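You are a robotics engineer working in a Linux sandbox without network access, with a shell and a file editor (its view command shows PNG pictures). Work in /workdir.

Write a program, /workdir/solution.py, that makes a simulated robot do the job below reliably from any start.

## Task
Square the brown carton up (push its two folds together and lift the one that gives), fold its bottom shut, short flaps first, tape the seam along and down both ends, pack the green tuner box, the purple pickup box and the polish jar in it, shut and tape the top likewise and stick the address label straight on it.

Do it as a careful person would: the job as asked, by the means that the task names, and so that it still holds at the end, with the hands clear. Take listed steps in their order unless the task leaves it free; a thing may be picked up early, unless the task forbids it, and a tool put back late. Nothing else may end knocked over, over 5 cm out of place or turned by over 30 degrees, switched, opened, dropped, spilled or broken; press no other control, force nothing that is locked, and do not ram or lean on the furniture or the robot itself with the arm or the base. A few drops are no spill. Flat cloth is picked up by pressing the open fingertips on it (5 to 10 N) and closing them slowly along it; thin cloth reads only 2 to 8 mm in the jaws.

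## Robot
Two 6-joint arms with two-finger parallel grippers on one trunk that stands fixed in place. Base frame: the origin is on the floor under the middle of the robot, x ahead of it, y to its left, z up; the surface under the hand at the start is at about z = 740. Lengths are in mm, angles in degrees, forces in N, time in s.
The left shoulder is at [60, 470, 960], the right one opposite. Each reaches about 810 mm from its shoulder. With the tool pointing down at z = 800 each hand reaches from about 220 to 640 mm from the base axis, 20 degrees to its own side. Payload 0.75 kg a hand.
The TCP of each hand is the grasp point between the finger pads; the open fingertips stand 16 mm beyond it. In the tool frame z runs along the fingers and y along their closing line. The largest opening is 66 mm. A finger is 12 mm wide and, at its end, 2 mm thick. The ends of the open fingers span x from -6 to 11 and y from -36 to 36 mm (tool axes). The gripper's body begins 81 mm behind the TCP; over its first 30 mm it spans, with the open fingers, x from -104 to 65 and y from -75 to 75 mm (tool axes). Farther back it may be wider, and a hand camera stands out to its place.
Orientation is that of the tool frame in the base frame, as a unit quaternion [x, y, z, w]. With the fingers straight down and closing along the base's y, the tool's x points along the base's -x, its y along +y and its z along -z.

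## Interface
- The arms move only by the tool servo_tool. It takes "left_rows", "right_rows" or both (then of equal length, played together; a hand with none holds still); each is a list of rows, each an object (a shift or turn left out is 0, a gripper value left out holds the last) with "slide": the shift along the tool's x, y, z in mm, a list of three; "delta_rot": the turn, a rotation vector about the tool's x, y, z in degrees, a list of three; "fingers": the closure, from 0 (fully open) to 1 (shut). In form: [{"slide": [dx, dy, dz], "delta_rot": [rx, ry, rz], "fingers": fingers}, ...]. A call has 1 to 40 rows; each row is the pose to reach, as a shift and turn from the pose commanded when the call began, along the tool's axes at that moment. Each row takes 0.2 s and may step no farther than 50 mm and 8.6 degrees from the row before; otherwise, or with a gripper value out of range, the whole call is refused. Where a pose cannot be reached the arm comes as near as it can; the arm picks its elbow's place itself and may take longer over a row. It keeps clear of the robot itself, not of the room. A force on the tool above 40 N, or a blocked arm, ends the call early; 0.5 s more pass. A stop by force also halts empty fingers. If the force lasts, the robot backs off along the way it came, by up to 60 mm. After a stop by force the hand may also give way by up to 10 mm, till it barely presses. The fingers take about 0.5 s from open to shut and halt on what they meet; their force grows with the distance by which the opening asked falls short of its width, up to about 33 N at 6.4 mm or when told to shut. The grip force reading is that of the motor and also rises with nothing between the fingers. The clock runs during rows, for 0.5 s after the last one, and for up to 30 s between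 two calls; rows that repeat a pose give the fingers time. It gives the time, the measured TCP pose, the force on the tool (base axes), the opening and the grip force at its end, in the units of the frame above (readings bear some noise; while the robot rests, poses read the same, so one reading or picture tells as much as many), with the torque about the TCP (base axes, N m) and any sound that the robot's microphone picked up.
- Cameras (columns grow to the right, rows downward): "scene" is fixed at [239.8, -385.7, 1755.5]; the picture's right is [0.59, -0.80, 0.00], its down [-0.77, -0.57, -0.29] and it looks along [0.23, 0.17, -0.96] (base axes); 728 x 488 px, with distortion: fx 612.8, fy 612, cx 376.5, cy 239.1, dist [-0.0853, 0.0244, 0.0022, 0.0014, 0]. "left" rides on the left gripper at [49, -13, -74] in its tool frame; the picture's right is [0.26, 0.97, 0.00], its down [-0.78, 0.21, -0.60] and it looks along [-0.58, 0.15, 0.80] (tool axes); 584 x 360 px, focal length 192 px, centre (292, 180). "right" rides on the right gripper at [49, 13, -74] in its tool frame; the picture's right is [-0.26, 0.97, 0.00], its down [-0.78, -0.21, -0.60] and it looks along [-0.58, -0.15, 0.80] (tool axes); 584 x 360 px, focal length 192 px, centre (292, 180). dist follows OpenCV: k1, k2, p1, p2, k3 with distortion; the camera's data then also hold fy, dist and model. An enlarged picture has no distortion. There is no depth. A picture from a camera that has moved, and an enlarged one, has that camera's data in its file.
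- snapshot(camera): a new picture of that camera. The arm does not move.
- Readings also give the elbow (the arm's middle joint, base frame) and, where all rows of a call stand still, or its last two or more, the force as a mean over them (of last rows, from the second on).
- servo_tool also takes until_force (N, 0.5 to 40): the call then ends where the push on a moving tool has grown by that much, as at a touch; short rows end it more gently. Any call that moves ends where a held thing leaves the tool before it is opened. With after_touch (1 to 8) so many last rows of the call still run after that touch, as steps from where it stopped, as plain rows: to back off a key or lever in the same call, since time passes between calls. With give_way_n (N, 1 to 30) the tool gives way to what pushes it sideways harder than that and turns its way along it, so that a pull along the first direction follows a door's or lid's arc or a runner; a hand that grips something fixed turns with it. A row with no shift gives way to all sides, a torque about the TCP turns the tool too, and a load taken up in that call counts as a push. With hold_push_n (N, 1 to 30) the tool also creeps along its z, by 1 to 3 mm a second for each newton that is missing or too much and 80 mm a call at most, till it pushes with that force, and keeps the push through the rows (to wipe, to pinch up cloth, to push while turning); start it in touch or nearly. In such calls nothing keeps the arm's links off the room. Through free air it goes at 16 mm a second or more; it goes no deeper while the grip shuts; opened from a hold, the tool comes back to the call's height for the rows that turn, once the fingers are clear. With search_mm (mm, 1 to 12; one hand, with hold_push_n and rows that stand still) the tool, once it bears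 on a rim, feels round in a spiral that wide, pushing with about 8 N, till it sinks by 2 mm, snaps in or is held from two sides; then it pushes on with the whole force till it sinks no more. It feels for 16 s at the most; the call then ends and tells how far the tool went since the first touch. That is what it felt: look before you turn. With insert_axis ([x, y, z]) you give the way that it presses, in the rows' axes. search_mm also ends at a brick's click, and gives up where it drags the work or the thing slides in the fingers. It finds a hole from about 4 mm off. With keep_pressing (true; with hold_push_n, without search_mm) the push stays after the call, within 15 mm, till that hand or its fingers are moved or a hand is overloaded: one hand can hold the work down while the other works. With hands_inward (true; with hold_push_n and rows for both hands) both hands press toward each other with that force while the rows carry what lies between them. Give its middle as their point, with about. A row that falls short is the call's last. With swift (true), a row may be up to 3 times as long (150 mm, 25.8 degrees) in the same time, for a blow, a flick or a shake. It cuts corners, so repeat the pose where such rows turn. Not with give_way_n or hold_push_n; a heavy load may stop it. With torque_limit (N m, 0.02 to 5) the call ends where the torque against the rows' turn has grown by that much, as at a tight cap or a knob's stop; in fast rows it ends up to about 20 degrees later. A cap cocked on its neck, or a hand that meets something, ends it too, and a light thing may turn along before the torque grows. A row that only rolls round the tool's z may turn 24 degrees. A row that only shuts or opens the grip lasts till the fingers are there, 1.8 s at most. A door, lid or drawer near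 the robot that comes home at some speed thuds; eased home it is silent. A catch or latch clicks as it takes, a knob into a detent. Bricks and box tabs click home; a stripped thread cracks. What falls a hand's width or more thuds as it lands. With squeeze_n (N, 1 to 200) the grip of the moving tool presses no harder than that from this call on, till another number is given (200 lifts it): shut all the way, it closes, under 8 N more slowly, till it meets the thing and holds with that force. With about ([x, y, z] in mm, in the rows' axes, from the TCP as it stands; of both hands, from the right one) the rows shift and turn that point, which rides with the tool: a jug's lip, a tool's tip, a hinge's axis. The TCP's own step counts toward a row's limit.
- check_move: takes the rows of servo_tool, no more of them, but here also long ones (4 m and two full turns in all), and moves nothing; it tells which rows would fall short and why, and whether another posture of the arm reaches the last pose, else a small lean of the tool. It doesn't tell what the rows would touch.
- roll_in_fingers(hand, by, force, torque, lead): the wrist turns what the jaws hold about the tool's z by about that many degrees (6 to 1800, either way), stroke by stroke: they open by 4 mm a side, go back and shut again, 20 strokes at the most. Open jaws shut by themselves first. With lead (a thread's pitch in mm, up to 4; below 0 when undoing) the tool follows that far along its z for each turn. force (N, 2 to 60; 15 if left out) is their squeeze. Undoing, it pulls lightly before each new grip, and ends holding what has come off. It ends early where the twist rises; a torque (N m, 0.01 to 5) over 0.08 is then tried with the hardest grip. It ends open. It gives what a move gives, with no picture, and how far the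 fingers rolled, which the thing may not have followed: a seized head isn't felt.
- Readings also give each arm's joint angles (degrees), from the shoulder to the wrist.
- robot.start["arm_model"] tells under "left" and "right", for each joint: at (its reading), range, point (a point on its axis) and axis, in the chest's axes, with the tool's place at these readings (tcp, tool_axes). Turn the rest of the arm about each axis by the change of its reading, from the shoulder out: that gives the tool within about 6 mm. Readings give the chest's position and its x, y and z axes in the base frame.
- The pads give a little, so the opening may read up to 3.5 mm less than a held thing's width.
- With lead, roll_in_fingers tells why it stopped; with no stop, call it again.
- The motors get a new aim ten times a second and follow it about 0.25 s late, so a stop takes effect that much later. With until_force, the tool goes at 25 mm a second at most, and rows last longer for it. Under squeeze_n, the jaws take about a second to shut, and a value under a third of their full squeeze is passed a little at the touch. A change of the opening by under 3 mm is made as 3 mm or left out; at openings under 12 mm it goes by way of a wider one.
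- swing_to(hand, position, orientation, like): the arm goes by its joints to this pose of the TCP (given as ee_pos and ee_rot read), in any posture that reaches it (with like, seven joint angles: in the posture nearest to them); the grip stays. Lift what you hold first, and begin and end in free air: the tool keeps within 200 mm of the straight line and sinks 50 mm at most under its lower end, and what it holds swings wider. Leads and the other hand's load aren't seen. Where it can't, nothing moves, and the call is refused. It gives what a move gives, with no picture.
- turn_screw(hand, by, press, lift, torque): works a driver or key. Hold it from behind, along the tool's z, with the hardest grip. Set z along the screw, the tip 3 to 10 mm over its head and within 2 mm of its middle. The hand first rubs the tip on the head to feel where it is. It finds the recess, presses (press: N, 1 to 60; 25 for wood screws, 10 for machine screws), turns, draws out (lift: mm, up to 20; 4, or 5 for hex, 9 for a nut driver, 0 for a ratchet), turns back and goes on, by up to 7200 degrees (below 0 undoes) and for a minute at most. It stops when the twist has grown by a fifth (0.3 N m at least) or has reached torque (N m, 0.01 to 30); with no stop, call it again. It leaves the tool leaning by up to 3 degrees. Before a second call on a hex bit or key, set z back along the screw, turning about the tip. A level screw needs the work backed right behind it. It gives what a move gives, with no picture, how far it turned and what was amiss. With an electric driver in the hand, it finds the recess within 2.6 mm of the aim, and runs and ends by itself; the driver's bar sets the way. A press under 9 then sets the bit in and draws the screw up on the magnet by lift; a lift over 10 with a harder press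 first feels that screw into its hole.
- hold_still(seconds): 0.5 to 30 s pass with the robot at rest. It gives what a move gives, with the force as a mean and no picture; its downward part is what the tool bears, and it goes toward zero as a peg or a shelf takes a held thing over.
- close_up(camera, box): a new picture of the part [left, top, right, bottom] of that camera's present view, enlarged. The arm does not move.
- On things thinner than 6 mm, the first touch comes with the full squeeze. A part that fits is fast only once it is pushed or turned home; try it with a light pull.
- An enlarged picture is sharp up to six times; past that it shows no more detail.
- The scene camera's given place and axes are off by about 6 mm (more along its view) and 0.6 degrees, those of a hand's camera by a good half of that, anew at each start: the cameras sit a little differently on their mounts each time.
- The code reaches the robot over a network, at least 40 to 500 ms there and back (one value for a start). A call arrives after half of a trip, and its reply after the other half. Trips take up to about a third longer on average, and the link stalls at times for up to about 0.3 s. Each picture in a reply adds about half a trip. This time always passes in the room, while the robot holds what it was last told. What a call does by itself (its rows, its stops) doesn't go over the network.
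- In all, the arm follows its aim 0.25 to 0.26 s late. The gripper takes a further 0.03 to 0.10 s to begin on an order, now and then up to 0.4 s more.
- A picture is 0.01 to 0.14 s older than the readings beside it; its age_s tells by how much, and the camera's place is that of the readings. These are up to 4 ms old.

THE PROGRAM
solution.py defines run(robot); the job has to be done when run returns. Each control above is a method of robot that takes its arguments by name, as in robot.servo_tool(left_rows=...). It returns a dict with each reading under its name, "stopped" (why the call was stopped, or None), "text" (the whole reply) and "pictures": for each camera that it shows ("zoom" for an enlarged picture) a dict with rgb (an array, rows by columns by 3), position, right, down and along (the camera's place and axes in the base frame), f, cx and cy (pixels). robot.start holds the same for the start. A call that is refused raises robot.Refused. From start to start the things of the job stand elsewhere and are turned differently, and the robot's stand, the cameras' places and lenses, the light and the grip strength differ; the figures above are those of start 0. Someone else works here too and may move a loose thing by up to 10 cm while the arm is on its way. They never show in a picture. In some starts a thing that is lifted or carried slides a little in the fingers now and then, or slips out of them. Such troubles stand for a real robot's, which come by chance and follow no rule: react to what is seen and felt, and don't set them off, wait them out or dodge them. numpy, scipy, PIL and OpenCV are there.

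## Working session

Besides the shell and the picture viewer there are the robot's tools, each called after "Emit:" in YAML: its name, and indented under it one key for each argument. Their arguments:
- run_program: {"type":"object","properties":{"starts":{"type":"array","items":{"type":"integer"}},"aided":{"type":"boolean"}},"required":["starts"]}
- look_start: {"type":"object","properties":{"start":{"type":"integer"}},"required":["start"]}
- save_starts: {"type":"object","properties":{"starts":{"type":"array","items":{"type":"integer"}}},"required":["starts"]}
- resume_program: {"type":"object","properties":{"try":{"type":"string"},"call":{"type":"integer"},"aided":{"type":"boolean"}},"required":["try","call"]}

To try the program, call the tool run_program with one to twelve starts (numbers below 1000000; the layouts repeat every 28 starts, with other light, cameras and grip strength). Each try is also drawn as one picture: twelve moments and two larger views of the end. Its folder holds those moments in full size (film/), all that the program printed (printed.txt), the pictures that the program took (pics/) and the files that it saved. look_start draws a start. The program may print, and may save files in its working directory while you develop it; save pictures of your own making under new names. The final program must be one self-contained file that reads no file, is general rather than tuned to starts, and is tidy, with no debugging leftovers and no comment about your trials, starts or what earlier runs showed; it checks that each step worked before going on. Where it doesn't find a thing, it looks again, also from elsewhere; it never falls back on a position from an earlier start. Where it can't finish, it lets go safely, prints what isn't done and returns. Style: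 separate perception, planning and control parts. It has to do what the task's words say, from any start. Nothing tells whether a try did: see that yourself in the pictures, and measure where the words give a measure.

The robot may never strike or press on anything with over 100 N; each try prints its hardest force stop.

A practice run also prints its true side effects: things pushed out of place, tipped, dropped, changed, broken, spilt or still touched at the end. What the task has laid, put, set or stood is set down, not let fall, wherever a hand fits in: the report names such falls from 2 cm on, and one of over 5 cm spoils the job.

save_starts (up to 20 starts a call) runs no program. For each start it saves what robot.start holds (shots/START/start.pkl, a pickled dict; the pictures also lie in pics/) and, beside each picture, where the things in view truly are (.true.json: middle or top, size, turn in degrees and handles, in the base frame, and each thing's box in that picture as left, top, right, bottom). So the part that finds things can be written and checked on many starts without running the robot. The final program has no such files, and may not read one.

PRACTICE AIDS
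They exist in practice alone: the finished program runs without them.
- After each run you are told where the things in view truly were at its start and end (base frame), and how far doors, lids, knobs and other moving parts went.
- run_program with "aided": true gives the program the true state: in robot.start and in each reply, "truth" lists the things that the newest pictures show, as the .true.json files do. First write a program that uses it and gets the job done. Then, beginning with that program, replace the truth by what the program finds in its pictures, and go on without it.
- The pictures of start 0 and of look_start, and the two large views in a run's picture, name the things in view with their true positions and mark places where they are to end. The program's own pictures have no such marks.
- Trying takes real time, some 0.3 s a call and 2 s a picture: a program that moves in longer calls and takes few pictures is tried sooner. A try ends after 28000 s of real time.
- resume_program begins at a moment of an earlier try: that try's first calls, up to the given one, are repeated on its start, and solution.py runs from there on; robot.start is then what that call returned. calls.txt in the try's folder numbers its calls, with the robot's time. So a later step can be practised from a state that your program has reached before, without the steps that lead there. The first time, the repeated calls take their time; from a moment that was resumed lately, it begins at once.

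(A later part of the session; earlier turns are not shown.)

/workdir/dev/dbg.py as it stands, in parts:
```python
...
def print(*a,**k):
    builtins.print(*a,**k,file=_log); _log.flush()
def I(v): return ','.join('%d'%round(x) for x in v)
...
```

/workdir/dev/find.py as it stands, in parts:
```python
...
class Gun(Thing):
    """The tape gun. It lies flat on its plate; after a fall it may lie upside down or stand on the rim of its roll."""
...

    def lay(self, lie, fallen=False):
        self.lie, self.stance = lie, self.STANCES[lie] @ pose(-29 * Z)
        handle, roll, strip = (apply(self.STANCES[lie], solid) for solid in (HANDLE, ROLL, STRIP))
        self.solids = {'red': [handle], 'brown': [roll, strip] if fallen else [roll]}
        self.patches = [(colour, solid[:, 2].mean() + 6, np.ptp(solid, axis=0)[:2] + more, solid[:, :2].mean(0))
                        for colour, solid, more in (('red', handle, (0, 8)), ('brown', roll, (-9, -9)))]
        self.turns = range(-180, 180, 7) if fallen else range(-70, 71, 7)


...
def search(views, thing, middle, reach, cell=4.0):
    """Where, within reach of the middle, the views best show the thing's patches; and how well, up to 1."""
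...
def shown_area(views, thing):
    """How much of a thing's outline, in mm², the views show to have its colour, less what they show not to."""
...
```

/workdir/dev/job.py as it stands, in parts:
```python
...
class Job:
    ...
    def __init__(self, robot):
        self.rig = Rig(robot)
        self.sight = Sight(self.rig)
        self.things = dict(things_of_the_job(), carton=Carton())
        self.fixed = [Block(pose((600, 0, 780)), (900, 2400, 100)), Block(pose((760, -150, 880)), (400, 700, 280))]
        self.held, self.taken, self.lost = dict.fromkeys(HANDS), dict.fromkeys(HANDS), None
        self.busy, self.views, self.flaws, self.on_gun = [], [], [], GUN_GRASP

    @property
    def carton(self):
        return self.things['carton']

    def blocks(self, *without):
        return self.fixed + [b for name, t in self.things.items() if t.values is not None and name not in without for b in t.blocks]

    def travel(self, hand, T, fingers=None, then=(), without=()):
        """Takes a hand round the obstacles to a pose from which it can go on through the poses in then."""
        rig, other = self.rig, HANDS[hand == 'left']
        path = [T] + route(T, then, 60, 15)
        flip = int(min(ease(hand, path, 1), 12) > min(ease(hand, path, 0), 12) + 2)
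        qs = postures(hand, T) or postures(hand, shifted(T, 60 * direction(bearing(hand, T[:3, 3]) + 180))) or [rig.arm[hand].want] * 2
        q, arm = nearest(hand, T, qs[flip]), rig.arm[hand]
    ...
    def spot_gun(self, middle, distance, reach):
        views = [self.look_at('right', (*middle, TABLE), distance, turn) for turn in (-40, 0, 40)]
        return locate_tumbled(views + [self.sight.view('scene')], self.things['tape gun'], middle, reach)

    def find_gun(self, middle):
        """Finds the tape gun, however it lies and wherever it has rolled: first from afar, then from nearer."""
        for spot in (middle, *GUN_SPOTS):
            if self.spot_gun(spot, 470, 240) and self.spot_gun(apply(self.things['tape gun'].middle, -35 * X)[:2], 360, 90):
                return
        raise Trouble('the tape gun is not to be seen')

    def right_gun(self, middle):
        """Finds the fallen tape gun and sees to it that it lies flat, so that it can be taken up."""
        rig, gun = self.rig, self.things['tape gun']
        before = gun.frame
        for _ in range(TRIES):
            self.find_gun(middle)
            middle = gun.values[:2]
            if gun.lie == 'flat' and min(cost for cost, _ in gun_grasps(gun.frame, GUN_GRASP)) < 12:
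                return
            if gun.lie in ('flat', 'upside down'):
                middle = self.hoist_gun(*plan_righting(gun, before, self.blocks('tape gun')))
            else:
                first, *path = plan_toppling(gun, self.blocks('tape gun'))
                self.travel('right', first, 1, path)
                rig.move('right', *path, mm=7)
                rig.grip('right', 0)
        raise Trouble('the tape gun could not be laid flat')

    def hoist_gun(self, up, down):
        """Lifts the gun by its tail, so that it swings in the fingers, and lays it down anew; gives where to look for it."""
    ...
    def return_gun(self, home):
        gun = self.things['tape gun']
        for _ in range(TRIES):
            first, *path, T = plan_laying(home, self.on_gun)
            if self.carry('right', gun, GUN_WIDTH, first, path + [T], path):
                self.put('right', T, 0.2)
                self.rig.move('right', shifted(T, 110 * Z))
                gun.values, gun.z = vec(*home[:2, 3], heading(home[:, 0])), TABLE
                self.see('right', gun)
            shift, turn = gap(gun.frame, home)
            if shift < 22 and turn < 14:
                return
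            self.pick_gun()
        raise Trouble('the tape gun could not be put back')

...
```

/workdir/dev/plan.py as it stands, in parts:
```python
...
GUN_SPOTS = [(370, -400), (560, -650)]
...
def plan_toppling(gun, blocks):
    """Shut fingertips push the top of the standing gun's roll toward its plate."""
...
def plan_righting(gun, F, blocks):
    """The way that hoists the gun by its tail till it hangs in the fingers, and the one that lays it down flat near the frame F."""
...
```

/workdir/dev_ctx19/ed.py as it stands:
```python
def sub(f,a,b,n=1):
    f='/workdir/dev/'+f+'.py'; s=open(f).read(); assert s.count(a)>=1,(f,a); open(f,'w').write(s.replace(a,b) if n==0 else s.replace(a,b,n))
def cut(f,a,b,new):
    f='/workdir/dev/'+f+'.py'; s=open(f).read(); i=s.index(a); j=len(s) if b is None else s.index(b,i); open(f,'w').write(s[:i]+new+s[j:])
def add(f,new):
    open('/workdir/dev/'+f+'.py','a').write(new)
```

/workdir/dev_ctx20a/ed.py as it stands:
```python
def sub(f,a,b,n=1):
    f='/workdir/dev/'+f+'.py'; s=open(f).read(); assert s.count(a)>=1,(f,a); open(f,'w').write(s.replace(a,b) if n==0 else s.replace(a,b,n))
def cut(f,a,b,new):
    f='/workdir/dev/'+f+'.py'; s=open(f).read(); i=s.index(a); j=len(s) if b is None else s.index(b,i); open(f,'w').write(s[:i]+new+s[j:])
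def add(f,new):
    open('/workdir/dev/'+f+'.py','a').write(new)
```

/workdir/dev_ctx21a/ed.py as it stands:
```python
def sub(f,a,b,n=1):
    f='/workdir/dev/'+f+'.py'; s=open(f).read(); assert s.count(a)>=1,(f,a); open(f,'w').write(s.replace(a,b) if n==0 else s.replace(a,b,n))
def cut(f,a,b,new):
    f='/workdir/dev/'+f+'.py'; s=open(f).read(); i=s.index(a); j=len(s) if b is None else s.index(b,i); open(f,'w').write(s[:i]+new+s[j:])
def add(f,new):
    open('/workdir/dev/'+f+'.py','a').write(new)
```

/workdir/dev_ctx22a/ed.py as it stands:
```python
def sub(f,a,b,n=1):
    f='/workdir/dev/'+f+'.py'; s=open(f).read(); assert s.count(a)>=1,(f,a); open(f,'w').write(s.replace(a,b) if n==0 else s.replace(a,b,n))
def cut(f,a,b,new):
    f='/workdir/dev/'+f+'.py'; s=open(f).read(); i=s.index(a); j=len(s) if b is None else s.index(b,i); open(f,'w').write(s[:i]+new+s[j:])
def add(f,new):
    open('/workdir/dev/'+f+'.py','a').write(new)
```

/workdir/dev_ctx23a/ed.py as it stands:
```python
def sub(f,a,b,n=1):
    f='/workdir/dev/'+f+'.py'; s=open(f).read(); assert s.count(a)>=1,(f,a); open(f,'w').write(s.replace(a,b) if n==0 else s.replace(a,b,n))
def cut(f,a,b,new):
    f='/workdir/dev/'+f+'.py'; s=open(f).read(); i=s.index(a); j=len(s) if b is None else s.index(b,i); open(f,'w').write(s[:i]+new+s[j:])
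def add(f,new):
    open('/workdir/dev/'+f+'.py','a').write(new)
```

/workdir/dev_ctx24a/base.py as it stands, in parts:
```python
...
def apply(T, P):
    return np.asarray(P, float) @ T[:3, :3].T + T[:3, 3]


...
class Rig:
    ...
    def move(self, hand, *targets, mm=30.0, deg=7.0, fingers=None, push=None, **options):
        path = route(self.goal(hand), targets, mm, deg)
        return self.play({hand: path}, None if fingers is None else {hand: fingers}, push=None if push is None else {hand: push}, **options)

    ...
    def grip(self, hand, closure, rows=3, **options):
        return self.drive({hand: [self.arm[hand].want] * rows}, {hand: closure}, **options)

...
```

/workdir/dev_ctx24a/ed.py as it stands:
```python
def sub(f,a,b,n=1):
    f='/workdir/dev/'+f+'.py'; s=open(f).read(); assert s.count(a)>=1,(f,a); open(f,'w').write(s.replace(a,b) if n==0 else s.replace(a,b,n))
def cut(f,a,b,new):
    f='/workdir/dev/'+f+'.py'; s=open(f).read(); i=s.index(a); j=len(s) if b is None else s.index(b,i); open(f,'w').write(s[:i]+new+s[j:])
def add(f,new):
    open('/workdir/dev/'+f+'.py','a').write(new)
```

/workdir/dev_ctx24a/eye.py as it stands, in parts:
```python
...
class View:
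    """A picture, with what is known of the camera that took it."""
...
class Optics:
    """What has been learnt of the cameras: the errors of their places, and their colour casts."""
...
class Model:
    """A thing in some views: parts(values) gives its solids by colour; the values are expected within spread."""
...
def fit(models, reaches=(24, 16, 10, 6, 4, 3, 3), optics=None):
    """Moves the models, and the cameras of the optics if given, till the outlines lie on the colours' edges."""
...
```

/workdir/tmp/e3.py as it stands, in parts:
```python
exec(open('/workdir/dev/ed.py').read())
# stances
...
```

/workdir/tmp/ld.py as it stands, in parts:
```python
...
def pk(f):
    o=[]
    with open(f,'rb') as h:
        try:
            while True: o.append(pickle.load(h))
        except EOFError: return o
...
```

View /workdir/tmp/m.jpg

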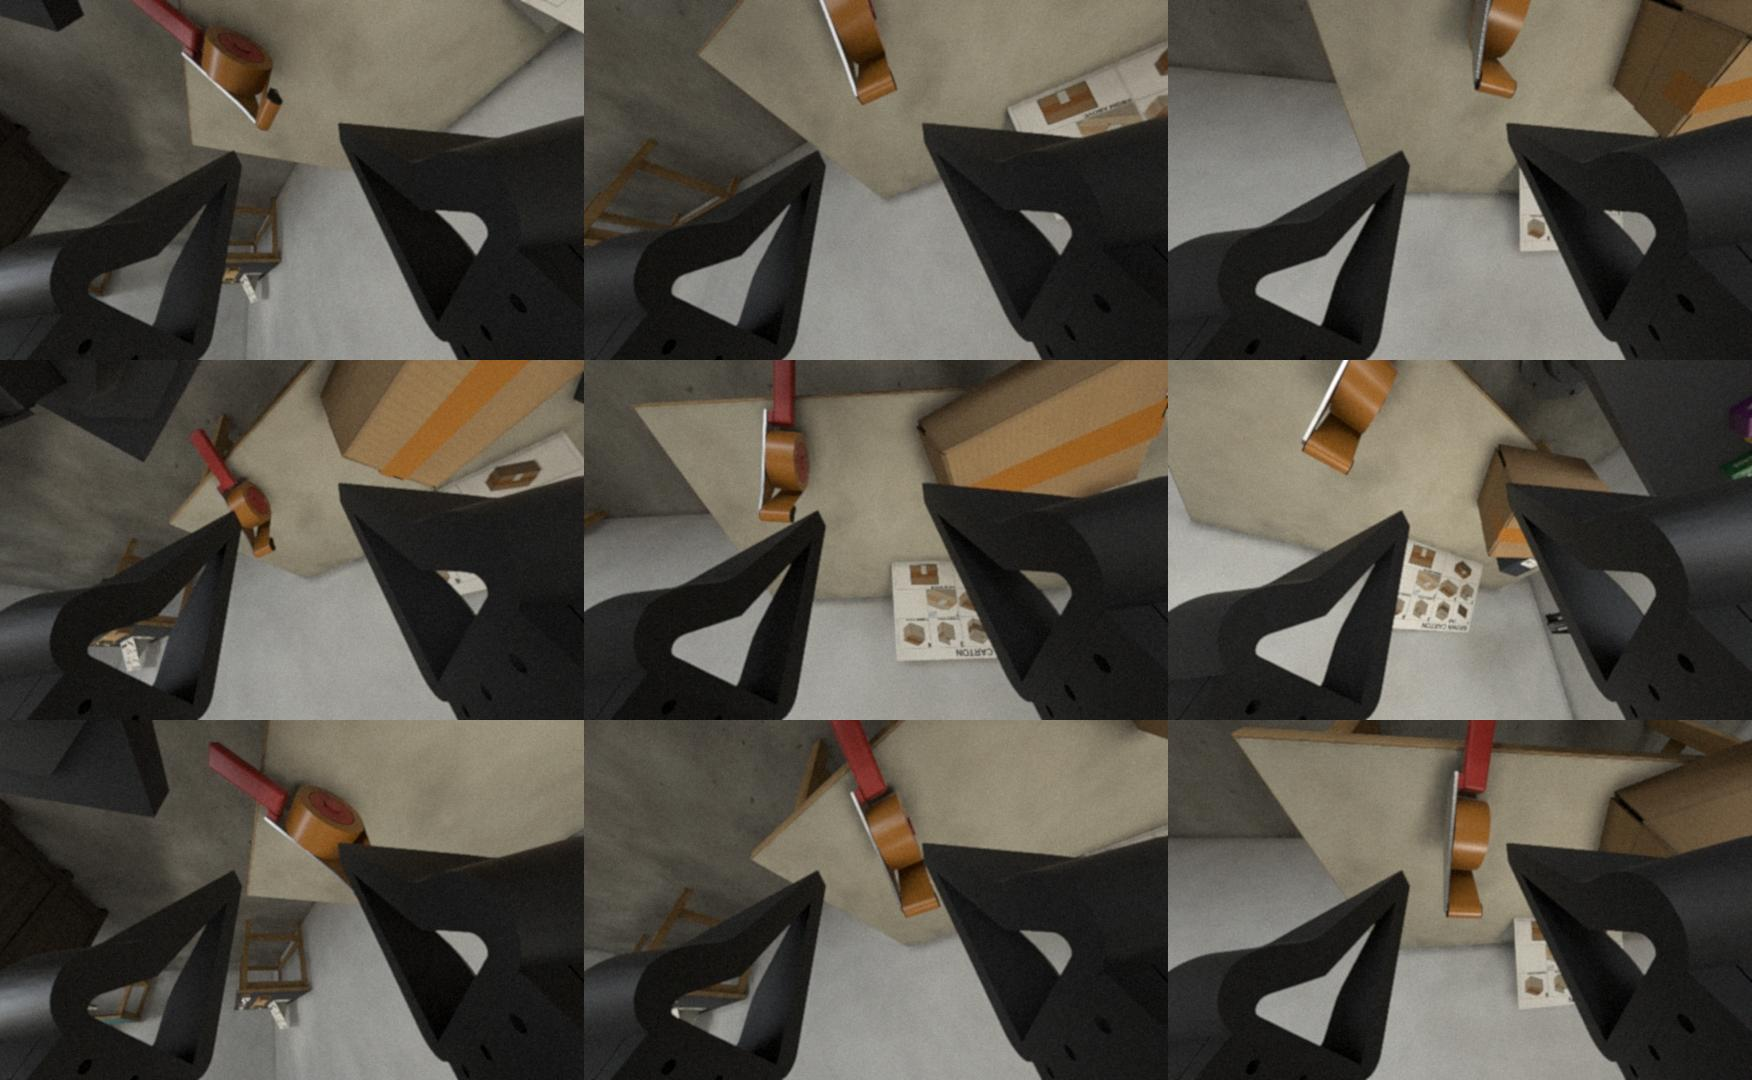

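```bash
cd /workdir; python3 - <<'E'
exec(open('/workdir/dev/ed.py').read())
sub('job',"""        for spot in (middle, *GUN_SPOTS):
            if self.spot_gun(spot, 470, 240) and self.spot_gun(apply(self.things['tape gun'].middle, -35 * X)[:2], 360, 90):
                return
""","""        gun = self.things['tape gun']
        for spot in (middle, *GUN_SPOTS):
            if self.spot_gun(spot, 470, 240) and (self.spot_gun(apply(gun.middle, -35 * X)[:2], 360, 90) or gun.stands):
                return
""")
sub('job',"""            if gun.lie in ('flat', 'upside down'):
                middle = self.hoist_gun(*plan_righting(gun, before, self.blocks('tape gun')))
            else:
                first, *path = plan_toppling(gun, self.blocks('tape gun'))
                self.travel('right', first, 1, path)
                rig.move('right', *path, mm=7)
                rig.grip('right', 0)
""","""            if gun.stands:
                first, *path = plan_toppling(gun, self.blocks('tape gun'))
                self.travel('right', first, 1, path)
                rig.move('right', *path, mm=7)
                rig.grip('right', 0)
            else:
                middle = self.hoist_gun(*plan_righting(gun, before, self.blocks('tape gun')))
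""")
sub('find',"""    def lay(self, lie, fallen=False):
""","""    @property
    def stands(self):
        return self.lie.startswith('roller')

    def lay(self, lie, fallen=False):
""")
E
./mk.py survey,x_drop xd @108_269:close_flaps
```

```text
resume /workdir/runs/108_start269 state n 241 first call 1 3.2 s servo_tool
```

Emit:
resume_program:
  try: "108_start269"
  call: 311
  aided: true

```text
start 269: the program ran to its end; ended at 803 s after 135 calls; force stops 0; side effects: pc pickup is still touched; pc tuners is still touched; pc polish is still touched; picture: runs/112_start269/film.png
truly, at the start (base frame, mm): brown carton middle [484.0, -185.0, 742.0], turned -91.0 degrees; green tuner box middle [493.0, 34.0, 757.0], turned -144.0 degrees; brown carton inside top [440.0, -184.0, 828.0], turned -91.0 degrees; purple pickup box middle [368.0, 47.0, 759.0], turned 74.0 degrees; polish jar middle [376.0, 154.0, 761.0], turned -52.0 degrees; address label middle [585.0, 106.0, 815.0], turned -91.0 degrees; brown carton back bottom flap middle [387.0, -353.0, 752.0], turned to 0.0 degrees (shut 90.0, open 0.0); brown carton back wall middle [481.0, -354.0, 752.0], turned to 178.0 degrees (shut 90.0, open 0.0); brown carton right bottom flap middle [391.0, -388.0, 745.0], turned to -0.0 degrees (shut 90.0, open 0.0); brown carton front bottom flap middle [391.0, -183.0, 742.0], turned to 0.0 degrees (shut 90.0, open 0.0); brown carton left bottom flap middle [395.0, -148.0, 749.0], turned to 0.0 degrees (shut 90.0, open 0.0); brown carton back top flap middle [575.0, -356.0, 752.0], turned to 0.0 degrees (shut 90.0, open 0.0); brown carton left wall middle [485.0, -149.0, 749.0], turned to 2.0 degrees (shut 90.0, open 0.0); brown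 carton front top flap middle [578.0, -186.0, 742.0], turned to 0.0 degrees (shut 90.0, open 0.0); brown carton left top flap middle [575.0, -151.0, 749.0], turned to 0.0 degrees (shut 90.0, open 0.0); red tape gun middle [487.0, -597.0, 769.0], turned 7.0 degrees
truly, at the end (base frame, mm): brown carton middle [295.0, -225.0, 876.0], turned -64.0 degrees; green tuner box middle [11.0, 79.0, 850.0], turned 3.0 degrees; brown carton inside top [373.0, -187.0, 921.0], turned -64.0 degrees; purple pickup box middle [8.0, -83.0, 852.0], turned 0.0 degrees; polish jar middle [9.0, -3.0, 854.0], turned -69.0 degrees; address label middle [585.0, 106.0, 815.0], turned -91.0 degrees; brown carton back bottom flap middle [410.0, -163.0, 927.0], turned to 90.3 degrees (shut 90.0, open 0.0); brown carton left bottom flap middle [339.0, -113.0, 923.0], turned to 90.0 degrees (shut 90.0, open 0.0); brown carton back wall middle [448.0, -144.0, 876.0], turned to 88.2 degrees (shut 90.0, open 0.0); brown carton front bottom flap middle [333.0, -206.0, 927.0], turned to 90.2 degrees (shut 90.0, open 0.0); brown carton right bottom flap middle [404.0, -256.0, 923.0], turned to 90.0 degrees (shut 90.0, open 0.0); brown carton left wall middle [319.0, -75.0, 876.0], turned to 91.8 degrees (shut 90.0, open 0.0); brown carton right wall middle [425.0, -294.0, 876.0], turned to 91.8 degrees (shut 90.0, open 0.0); brown carton back top flap middle [447.0, -145.0, 783.0], turned to 1.9 degrees (shut 90.0, open 0.0); brown carton left top flap middle [319.0, -75.0, 787.0], turned to 0.8 degrees (shut 90.0, open 0.0); brown carton front top flap middle [294.0, -225.0, 783.0], turned to -0.4 degrees (shut 90.0, open 0.0)
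truly, parts that move: brown carton back bottom flap turns from 90 (shut) to 0 (open) degrees: 0 at the start, 0 to 90.3 on the way, 90.3 at the end; brown carton back wall turns from 90 (shut) to 0 (open) degrees: 178 at the start, 88.2 to 178 on the way, 88.2 at the end; brown carton right bottom flap turns from 90 (shut) to 0 (open) degrees: -0 at the start, -0 to 90 on the way, 90 at the end; brown carton front bottom flap turns from 90 (shut) to 0 (open) degrees: 0 at the start, 0 to 90.2 on the way, 90.2 at the end; brown carton left bottom flap turns from 90 (shut) to 0 (open) degrees: 0 at the start, 0 to 90 on the way, 90 at the end; brown carton back top flap turns from 90 (shut) to 0 (open) degrees: 0 at the start, 0 to 1.9 on the way, 1.9 at the end; brown carton left wall turns from 90 (shut) to 0 (open) degrees: 2 at the start, 2 to 91.8 on the way, 91.8 at the end; brown carton front top flap turns from 90 (shut) to 0 (open) degrees: 0 at the start, -0.4 to 0 on the way, -0.4 at the end
FAILED x_right Trouble('the tape gun is not to be seen')
```

```bash
cd /workdir; cut -c1-220 runs/112_start269/log.txt
```

```text
   tumbled False cpu 1
   GUN seen #251 flat 519,-583,8 handle 398,-624,769 | true [359.0, -587.0, 781.0] -8.0 90 [[273.0, -576.0, 743.0]] OLD
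   tumbled True roller up:651 roller down:480 cpu 1
   GUN seen #259 roller up 391,-593,-12 handle 268,-567,773 | true [359.0, -587.0, 781.0] -8.0 90 [[273.0, -576.0, 743.0]] OLD
   tumbled True roller down:379 cpu 1
   GUN seen #267 roller down 389,-588,-5 handle 269,-577,759 | true [359.0, -587.0, 781.0] -8.0 90 [[273.0, -576.0, 743.0]] 
plan push the tape gun  (384,-651,929 384,-651,849 392,-567,849 392,-567,929) -0.5
   tumbled False cpu 1
   GUN seen #278 roller down 389,-588,-5 handle 269,-577,759 | true [355.0, -568.0, 781.0] 4.0 90 [[268.0, -573.0, 743.0]] OLD
   tumbled True roller down:462 cpu 1
   GUN seen #286 roller down 384,-565,3 handle 264,-571,759 | true [355.0, -568.0, 781.0] 4.0 90 [[268.0, -573.0, 743.0]] OLD
   tumbled True roller up:460 roller down:399 cpu 1
   GUN seen #294 roller up 386,-566,2 handle 260,-570,773 | true [355.0, -568.0, 781.0] 4.0 90 [[268.0, -573.0, 743.0]] 
plan push the tape gun  (384,-502,922 384,-502,842 387,-587,842 387,-587,922) -0.5
   tumbled False cpu 1
   GUN seen #305 roller up 386,-566,2 handle 260,-570,773 | true [355.0, -611.0, 781.0] -22.0 90 [[274.0, -578.0, 743.0]] OLD
   tumbled True roller up:729 cpu 1
   GUN seen #313 roller up 383,-625,-26 handle 270,-570,773 | true [355.0, -611.0, 781.0] -22.0 90 [[274.0, -578.0, 743.0]] OLD
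   tumbled True roller down:381 cpu 1
   GUN seen #321 roller down 383,-620,-20 handle 270,-578,759 | true [355.0, -611.0, 781.0] -22.0 90 [[274.0, -578.0, 743.0]] 
plan push the tape gun  (359,-679,929 359,-679,849 389,-599,849 389,-599,929) -0.5
   tumbled False cpu 1
   GUN seen #332 roller down 383,-620,-20 handle 270,-578,759 | true [362.0, -570.0, 781.0] 6.0 90 [[276.0, -578.0, 743.0]] OLD
   tumbled True roller down:464 cpu 1
   GUN seen #340 roller down 391,-565,4 handle 271,-574,759 | true [362.0, -570.0, 781.0] 6.0 90 [[276.0, -578.0, 743.0]] OLD
   tumbled False cpu 1
   GUN seen #348 roller down 391,-565,4 handle 271,-574,759 | true [362.0, -570.0, 781.0] 6.0 90 [[276.0, -578.0, 743.0]] 
plan push the tape gun  (395,-629,929 395,-629,849 389,-544,849 389,-544,929) -0.5
   tumbled False cpu 1
   GUN seen #359 roller down 391,-565,4 handle 271,-574,759 | true [342.0, -465.0, 767.0] 37.0 174 [[257.0, -506.0, 758.0]] OLD
   tumbled False cpu 1
   GUN seen #367 roller down 391,-565,4 handle 271,-574,759 | true [342.0, -465.0, 767.0] 37.0 174 [[257.0, -506.0, 758.0]] OLD
   tumbled False cpu 1
   GUN seen #375 roller down 391,-565,4 handle 271,-574,759 | true [342.0, -465.0, 767.0] 37.0 174 [[257.0, -506.0, 758.0]] OLD
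FAILED x_right #375 Trouble('the tape gun is not to be seen') find_gun:2449 < right_gun:2456 < x_right:3067 < run:2924
     ~ end C 295,-225,876 y-64.0 t90; wall 91; Blrfb 90,90,90,90; Tlrfb 0,-,0,1
[end] #376 t=802 | L 412,-131,1011 lag -1,0,5 F -1,0,0 w 0 q 46,56,27,53,67,-67 | R 428,-711,1085 lag 0,-1,1 F -9,10,-8 w 66
```

```bash
cd /workdir; cat > tmp/gk.py <<'E'
exec(open('/workdir/tmp/ld.py').read())
def cases(d):
    out=[]
    for vs,extra in pk('/workdir/runs/%s/keep_gun.pkl'%d):
        views=[]
        for w in vs:
            v=View.__new__(View); v.__dict__.update(w); op=Optics(); op.__dict__.update(w['optics']); v.optics=op; v.scores={}
            light=np.log(cv2.GaussianBlur(v.rgb.astype(np.float32),(0,0),0.7)+6); v.tones=np.dstack([light[...,0]-light[...,1],light[...,2]-light[...,1],light[...,1]])
            views.append(v)
        out.append((views,extra))
    return out
def trial(views,middle,reach):
    g=Gun(); o=[]
    for lie in Gun.STANCES:
        g.lay(lie,True); values,q=search(views,g,middle,reach)
        m=Model(g.parts,values,(20,20,20),views); fit([m],(12,8,5,4,3,3)); g.values=m.values
        ok=q>=0.22 and m.agreement>=0.4 and m.seen>=15
        o.append((shown_area(views,g)/100 if ok else -999,'%s%s %s q%.2f a%.2f A%d'%('*' if ok else '',lie[:1]+lie[6:9]+lie[-3:],I(m.values),q,m.agreement,shown_area(views,g)/100)))
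    return ' | '.join(t for _,t in sorted(o,key=lambda x:-x[0]))
def table(sel):
    for d,ks in sel:
        cs=cases(d)
        for k in ks:
            views,(middle,reach,t)=cs[k]; print(d[-3:],k,t.get('centre'),t.get('yaw'),t.get('tilt'),'>',trial(views,middle,reach))
E
sed -n '/^class Model/,/^def fit/p' dev/eye.py; sed -n '/^class Thing/,/^class Item/p' dev/find.py; grep -n "^def cylinder" -A5 dev/*.py; python3 dev/t9.py "
exec(open('/workdir/tmp/gk.py').read())
table([('110_start313',[0,1]),('110_start318',[0,1,2]),('112_start269',[1,2,5,8,12,13])])
c=cases('112_start269')
ims=[v.rgb for k in c[12:14] for v in k[0][:3]]
Image.fromarray(np.vstack([np.hstack(ims[i:i+3]) for i in range(0,len(ims),3)])).save('/workdir/tmp/m.jpg')
"
```

```text
class Model:
    """A thing in some views: parts(values) gives its solids by colour; the values are expected within spread."""

    def __init__(self, parts, values, spread, views):
        self.parts, self.views = parts, views
        self.values, self.spread = np.array(values, float), np.array(spread, float)
        self.expected = self.values.copy()
        self.agreement, self.seen = 0.0, 0

    def measure(self, reach, calibrate):
        """For each view: how far the edges lie off the outline, and how that changes with the values and the camera's errors."""
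        variants = [self.parts(v) for v in [self.values] + list(self.values + 0.05 * np.eye(len(self.values)))]
        good = total = 0
        for view in self.views:
            T, error = view.pose(), view.optics.error[view.camera]
            moved = [view.pose(error + 0.05 * e) for e in np.eye(len(error))] if calibrate else []
            for colour, solids in variants[0].items():
                ends, share, normals = view.outline(solids, T)
                if len(ends):
                    points = between(np.vstack(solids), ends, share)
                    at = view.project(points, T)
                    shift, plain = view.edges(colour, at, normals, reach)
                    good, total = good + np.sum(plain & (np.abs(shift) < 2)), total + len(at)
                    others = [view.project(between(np.vstack(v[colour]), ends, share), T) for v in variants[1:]]
                    others += [view.project(points, M) for M in moved]
                    yield view.camera, shift[plain], ((np.array(others) - at) * normals).sum(2).T[plain] / 0.05
        self.agreement, self.seen = good / max(total, 1), int(good)


def fit(models, reaches=(24, 16, 10, 6, 4, 3, 3), optics=None):
class Thing:
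    """A thing on a level surface: its solids by colour, patches that give it away from above, and how it may be turned.

    A patch is (colour, height, size, middle); values are x, y and the turn of the thing's frame.
    """

    def __init__(self, name, solids, patches, turns, boxes):
        self.name, self.solids, self.patches, self.turns, self.boxes = name, solids, patches, turns, boxes
        self.values, self.z, self.stance = None, TABLE, pose()

    @property
    def frame(self):
        return place(*self.values, self.z) @ self.stance

    @property
    def blocks(self):
        return [standing_block(self.frame @ foot, size) for size, foot in self.boxes]

    def parts(self, values):
        return {colour: [apply(place(*values, self.z), s) for s in solids] for colour, solids in self.solids.items()}


class Item(Thing):
dev/shape.py:9:def cylinder(radius, low, high, n=20):
dev/shape.py-10-    a = np.linspace(0, 2 * np.pi, n, endpoint=False)
dev/shape.py-11-    return np.array([(radius * np.cos(t), radius * np.sin(t), z) for t in a for z in (low, high)])
dev/shape.py-12-
dev/shape.py-13-
dev/shape.py-14-def place(x, y, yaw, z=TABLE):
313 0 [484.0, -401.0, 769.0] -56.0 180 > *u doown 510,-426,-56 q0.54 a0.58 A64 | flat 369,-219,125 q0.38 a0.35 A134 | r up up 486,-429,-75 q0.44 a0.24 A-20 | r doown 391,-212,128 q0.41 a0.32 A353
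313 1 [484.0, -401.0, 769.0] -56.0 180 > *u doown 509,-426,-56 q0.52 a0.52 A73 | flat 506,-428,-78 q0.37 a0.23 A-85 | r up up 485,-428,-75 q0.45 a0.19 A-4 | r doown 481,-427,-79 q0.39 a0.14 A-45
318 0 [497.0, -479.0, 769.0] -54.0 180 > *u doown 510,-514,-56 q0.52 a0.63 A208 | flat 367,-309,126 q0.43 a0.34 A698 | r up up 485,-521,-76 q0.42 a0.24 A0 | r doown 391,-296,127 q0.35 a0.22 A632
318 1 [497.0, -479.0, 769.0] -54.0 180 > *u doown 510,-514,-55 q0.52 a0.61 A213 | flat 506,-515,-76 q0.40 a0.25 A23 | r up up 485,-521,-76 q0.45 a0.21 A33 | r doown 480,-511,-80 q0.34 a0.12 A9
318 2 [725.0, -445.0, 769.0] -23.0 180 > *flat 525,-371,158 q0.39 a0.50 A596 | *u doown 754,-466,-23 q0.49 a0.70 A143 | r up up 730,-479,-43 q0.44 a0.32 A13 | r doown 771,-290,33 q0.38 a0.15 A-70
269 1 [359.0, -587.0, 781.0] -8.0 90 > *r up up 391,-593,-12 q0.33 a0.46 A651 | *r doown 389,-591,-8 q0.36 a0.41 A480 | flat 392,-610,-31 q0.44 a0.26 A435 | u doown 386,-613,-10 q0.37 a0.21 A344
269 2 [359.0, -587.0, 781.0] -8.0 90 > *r doown 389,-588,-5 q0.34 a0.40 A379 | flat 397,-602,-26 q0.35 a0.19 A270 | u doown 392,-599,1 q0.34 a0.17 A186 | r up up 305,-585,-57 q0.34 a0.06 A-184
269 5 [355.0, -568.0, 781.0] 4.0 90 > *r up up 386,-566,2 q0.31 a0.41 A460 | *r doown 385,-561,6 q0.34 a0.40 A399 | flat 393,-578,-18 q0.35 a0.22 A308 | u doown 389,-575,10 q0.34 a0.20 A230
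269 8 [355.0, -611.0, 781.0] -22.0 90 > *r doown 383,-620,-20 q0.37 a0.42 A381 | flat 391,-640,-41 q0.38 a0.16 A264 | u doown 376,-643,-19 q0.32 a0.15 A134 | r up up 303,-600,-60 q0.38 a0.05 A-124
269 12 [342.0, -465.0, 767.0] 37.0 174 > flat 246,-593,-106 q0.27 a0.08 A-513 | u doown 373,-449,35 q0.28 a0.37 A-190 | r up up 222,-345,100 q0.31 a0.07 A-283 | r doown 206,-380,110 q0.35 a0.05 A-176
269 13 [342.0, -465.0, 767.0] 37.0 174 > flat 339,-416,34 q0.27 a0.16 A-446 | u doown 373,-450,34 q0.31 a0.40 A-138 | r up up 390,-465,13 q0.33 a0.08 A-287 | r doown 352,-466,20 q0.35 a0.15 A-252
```

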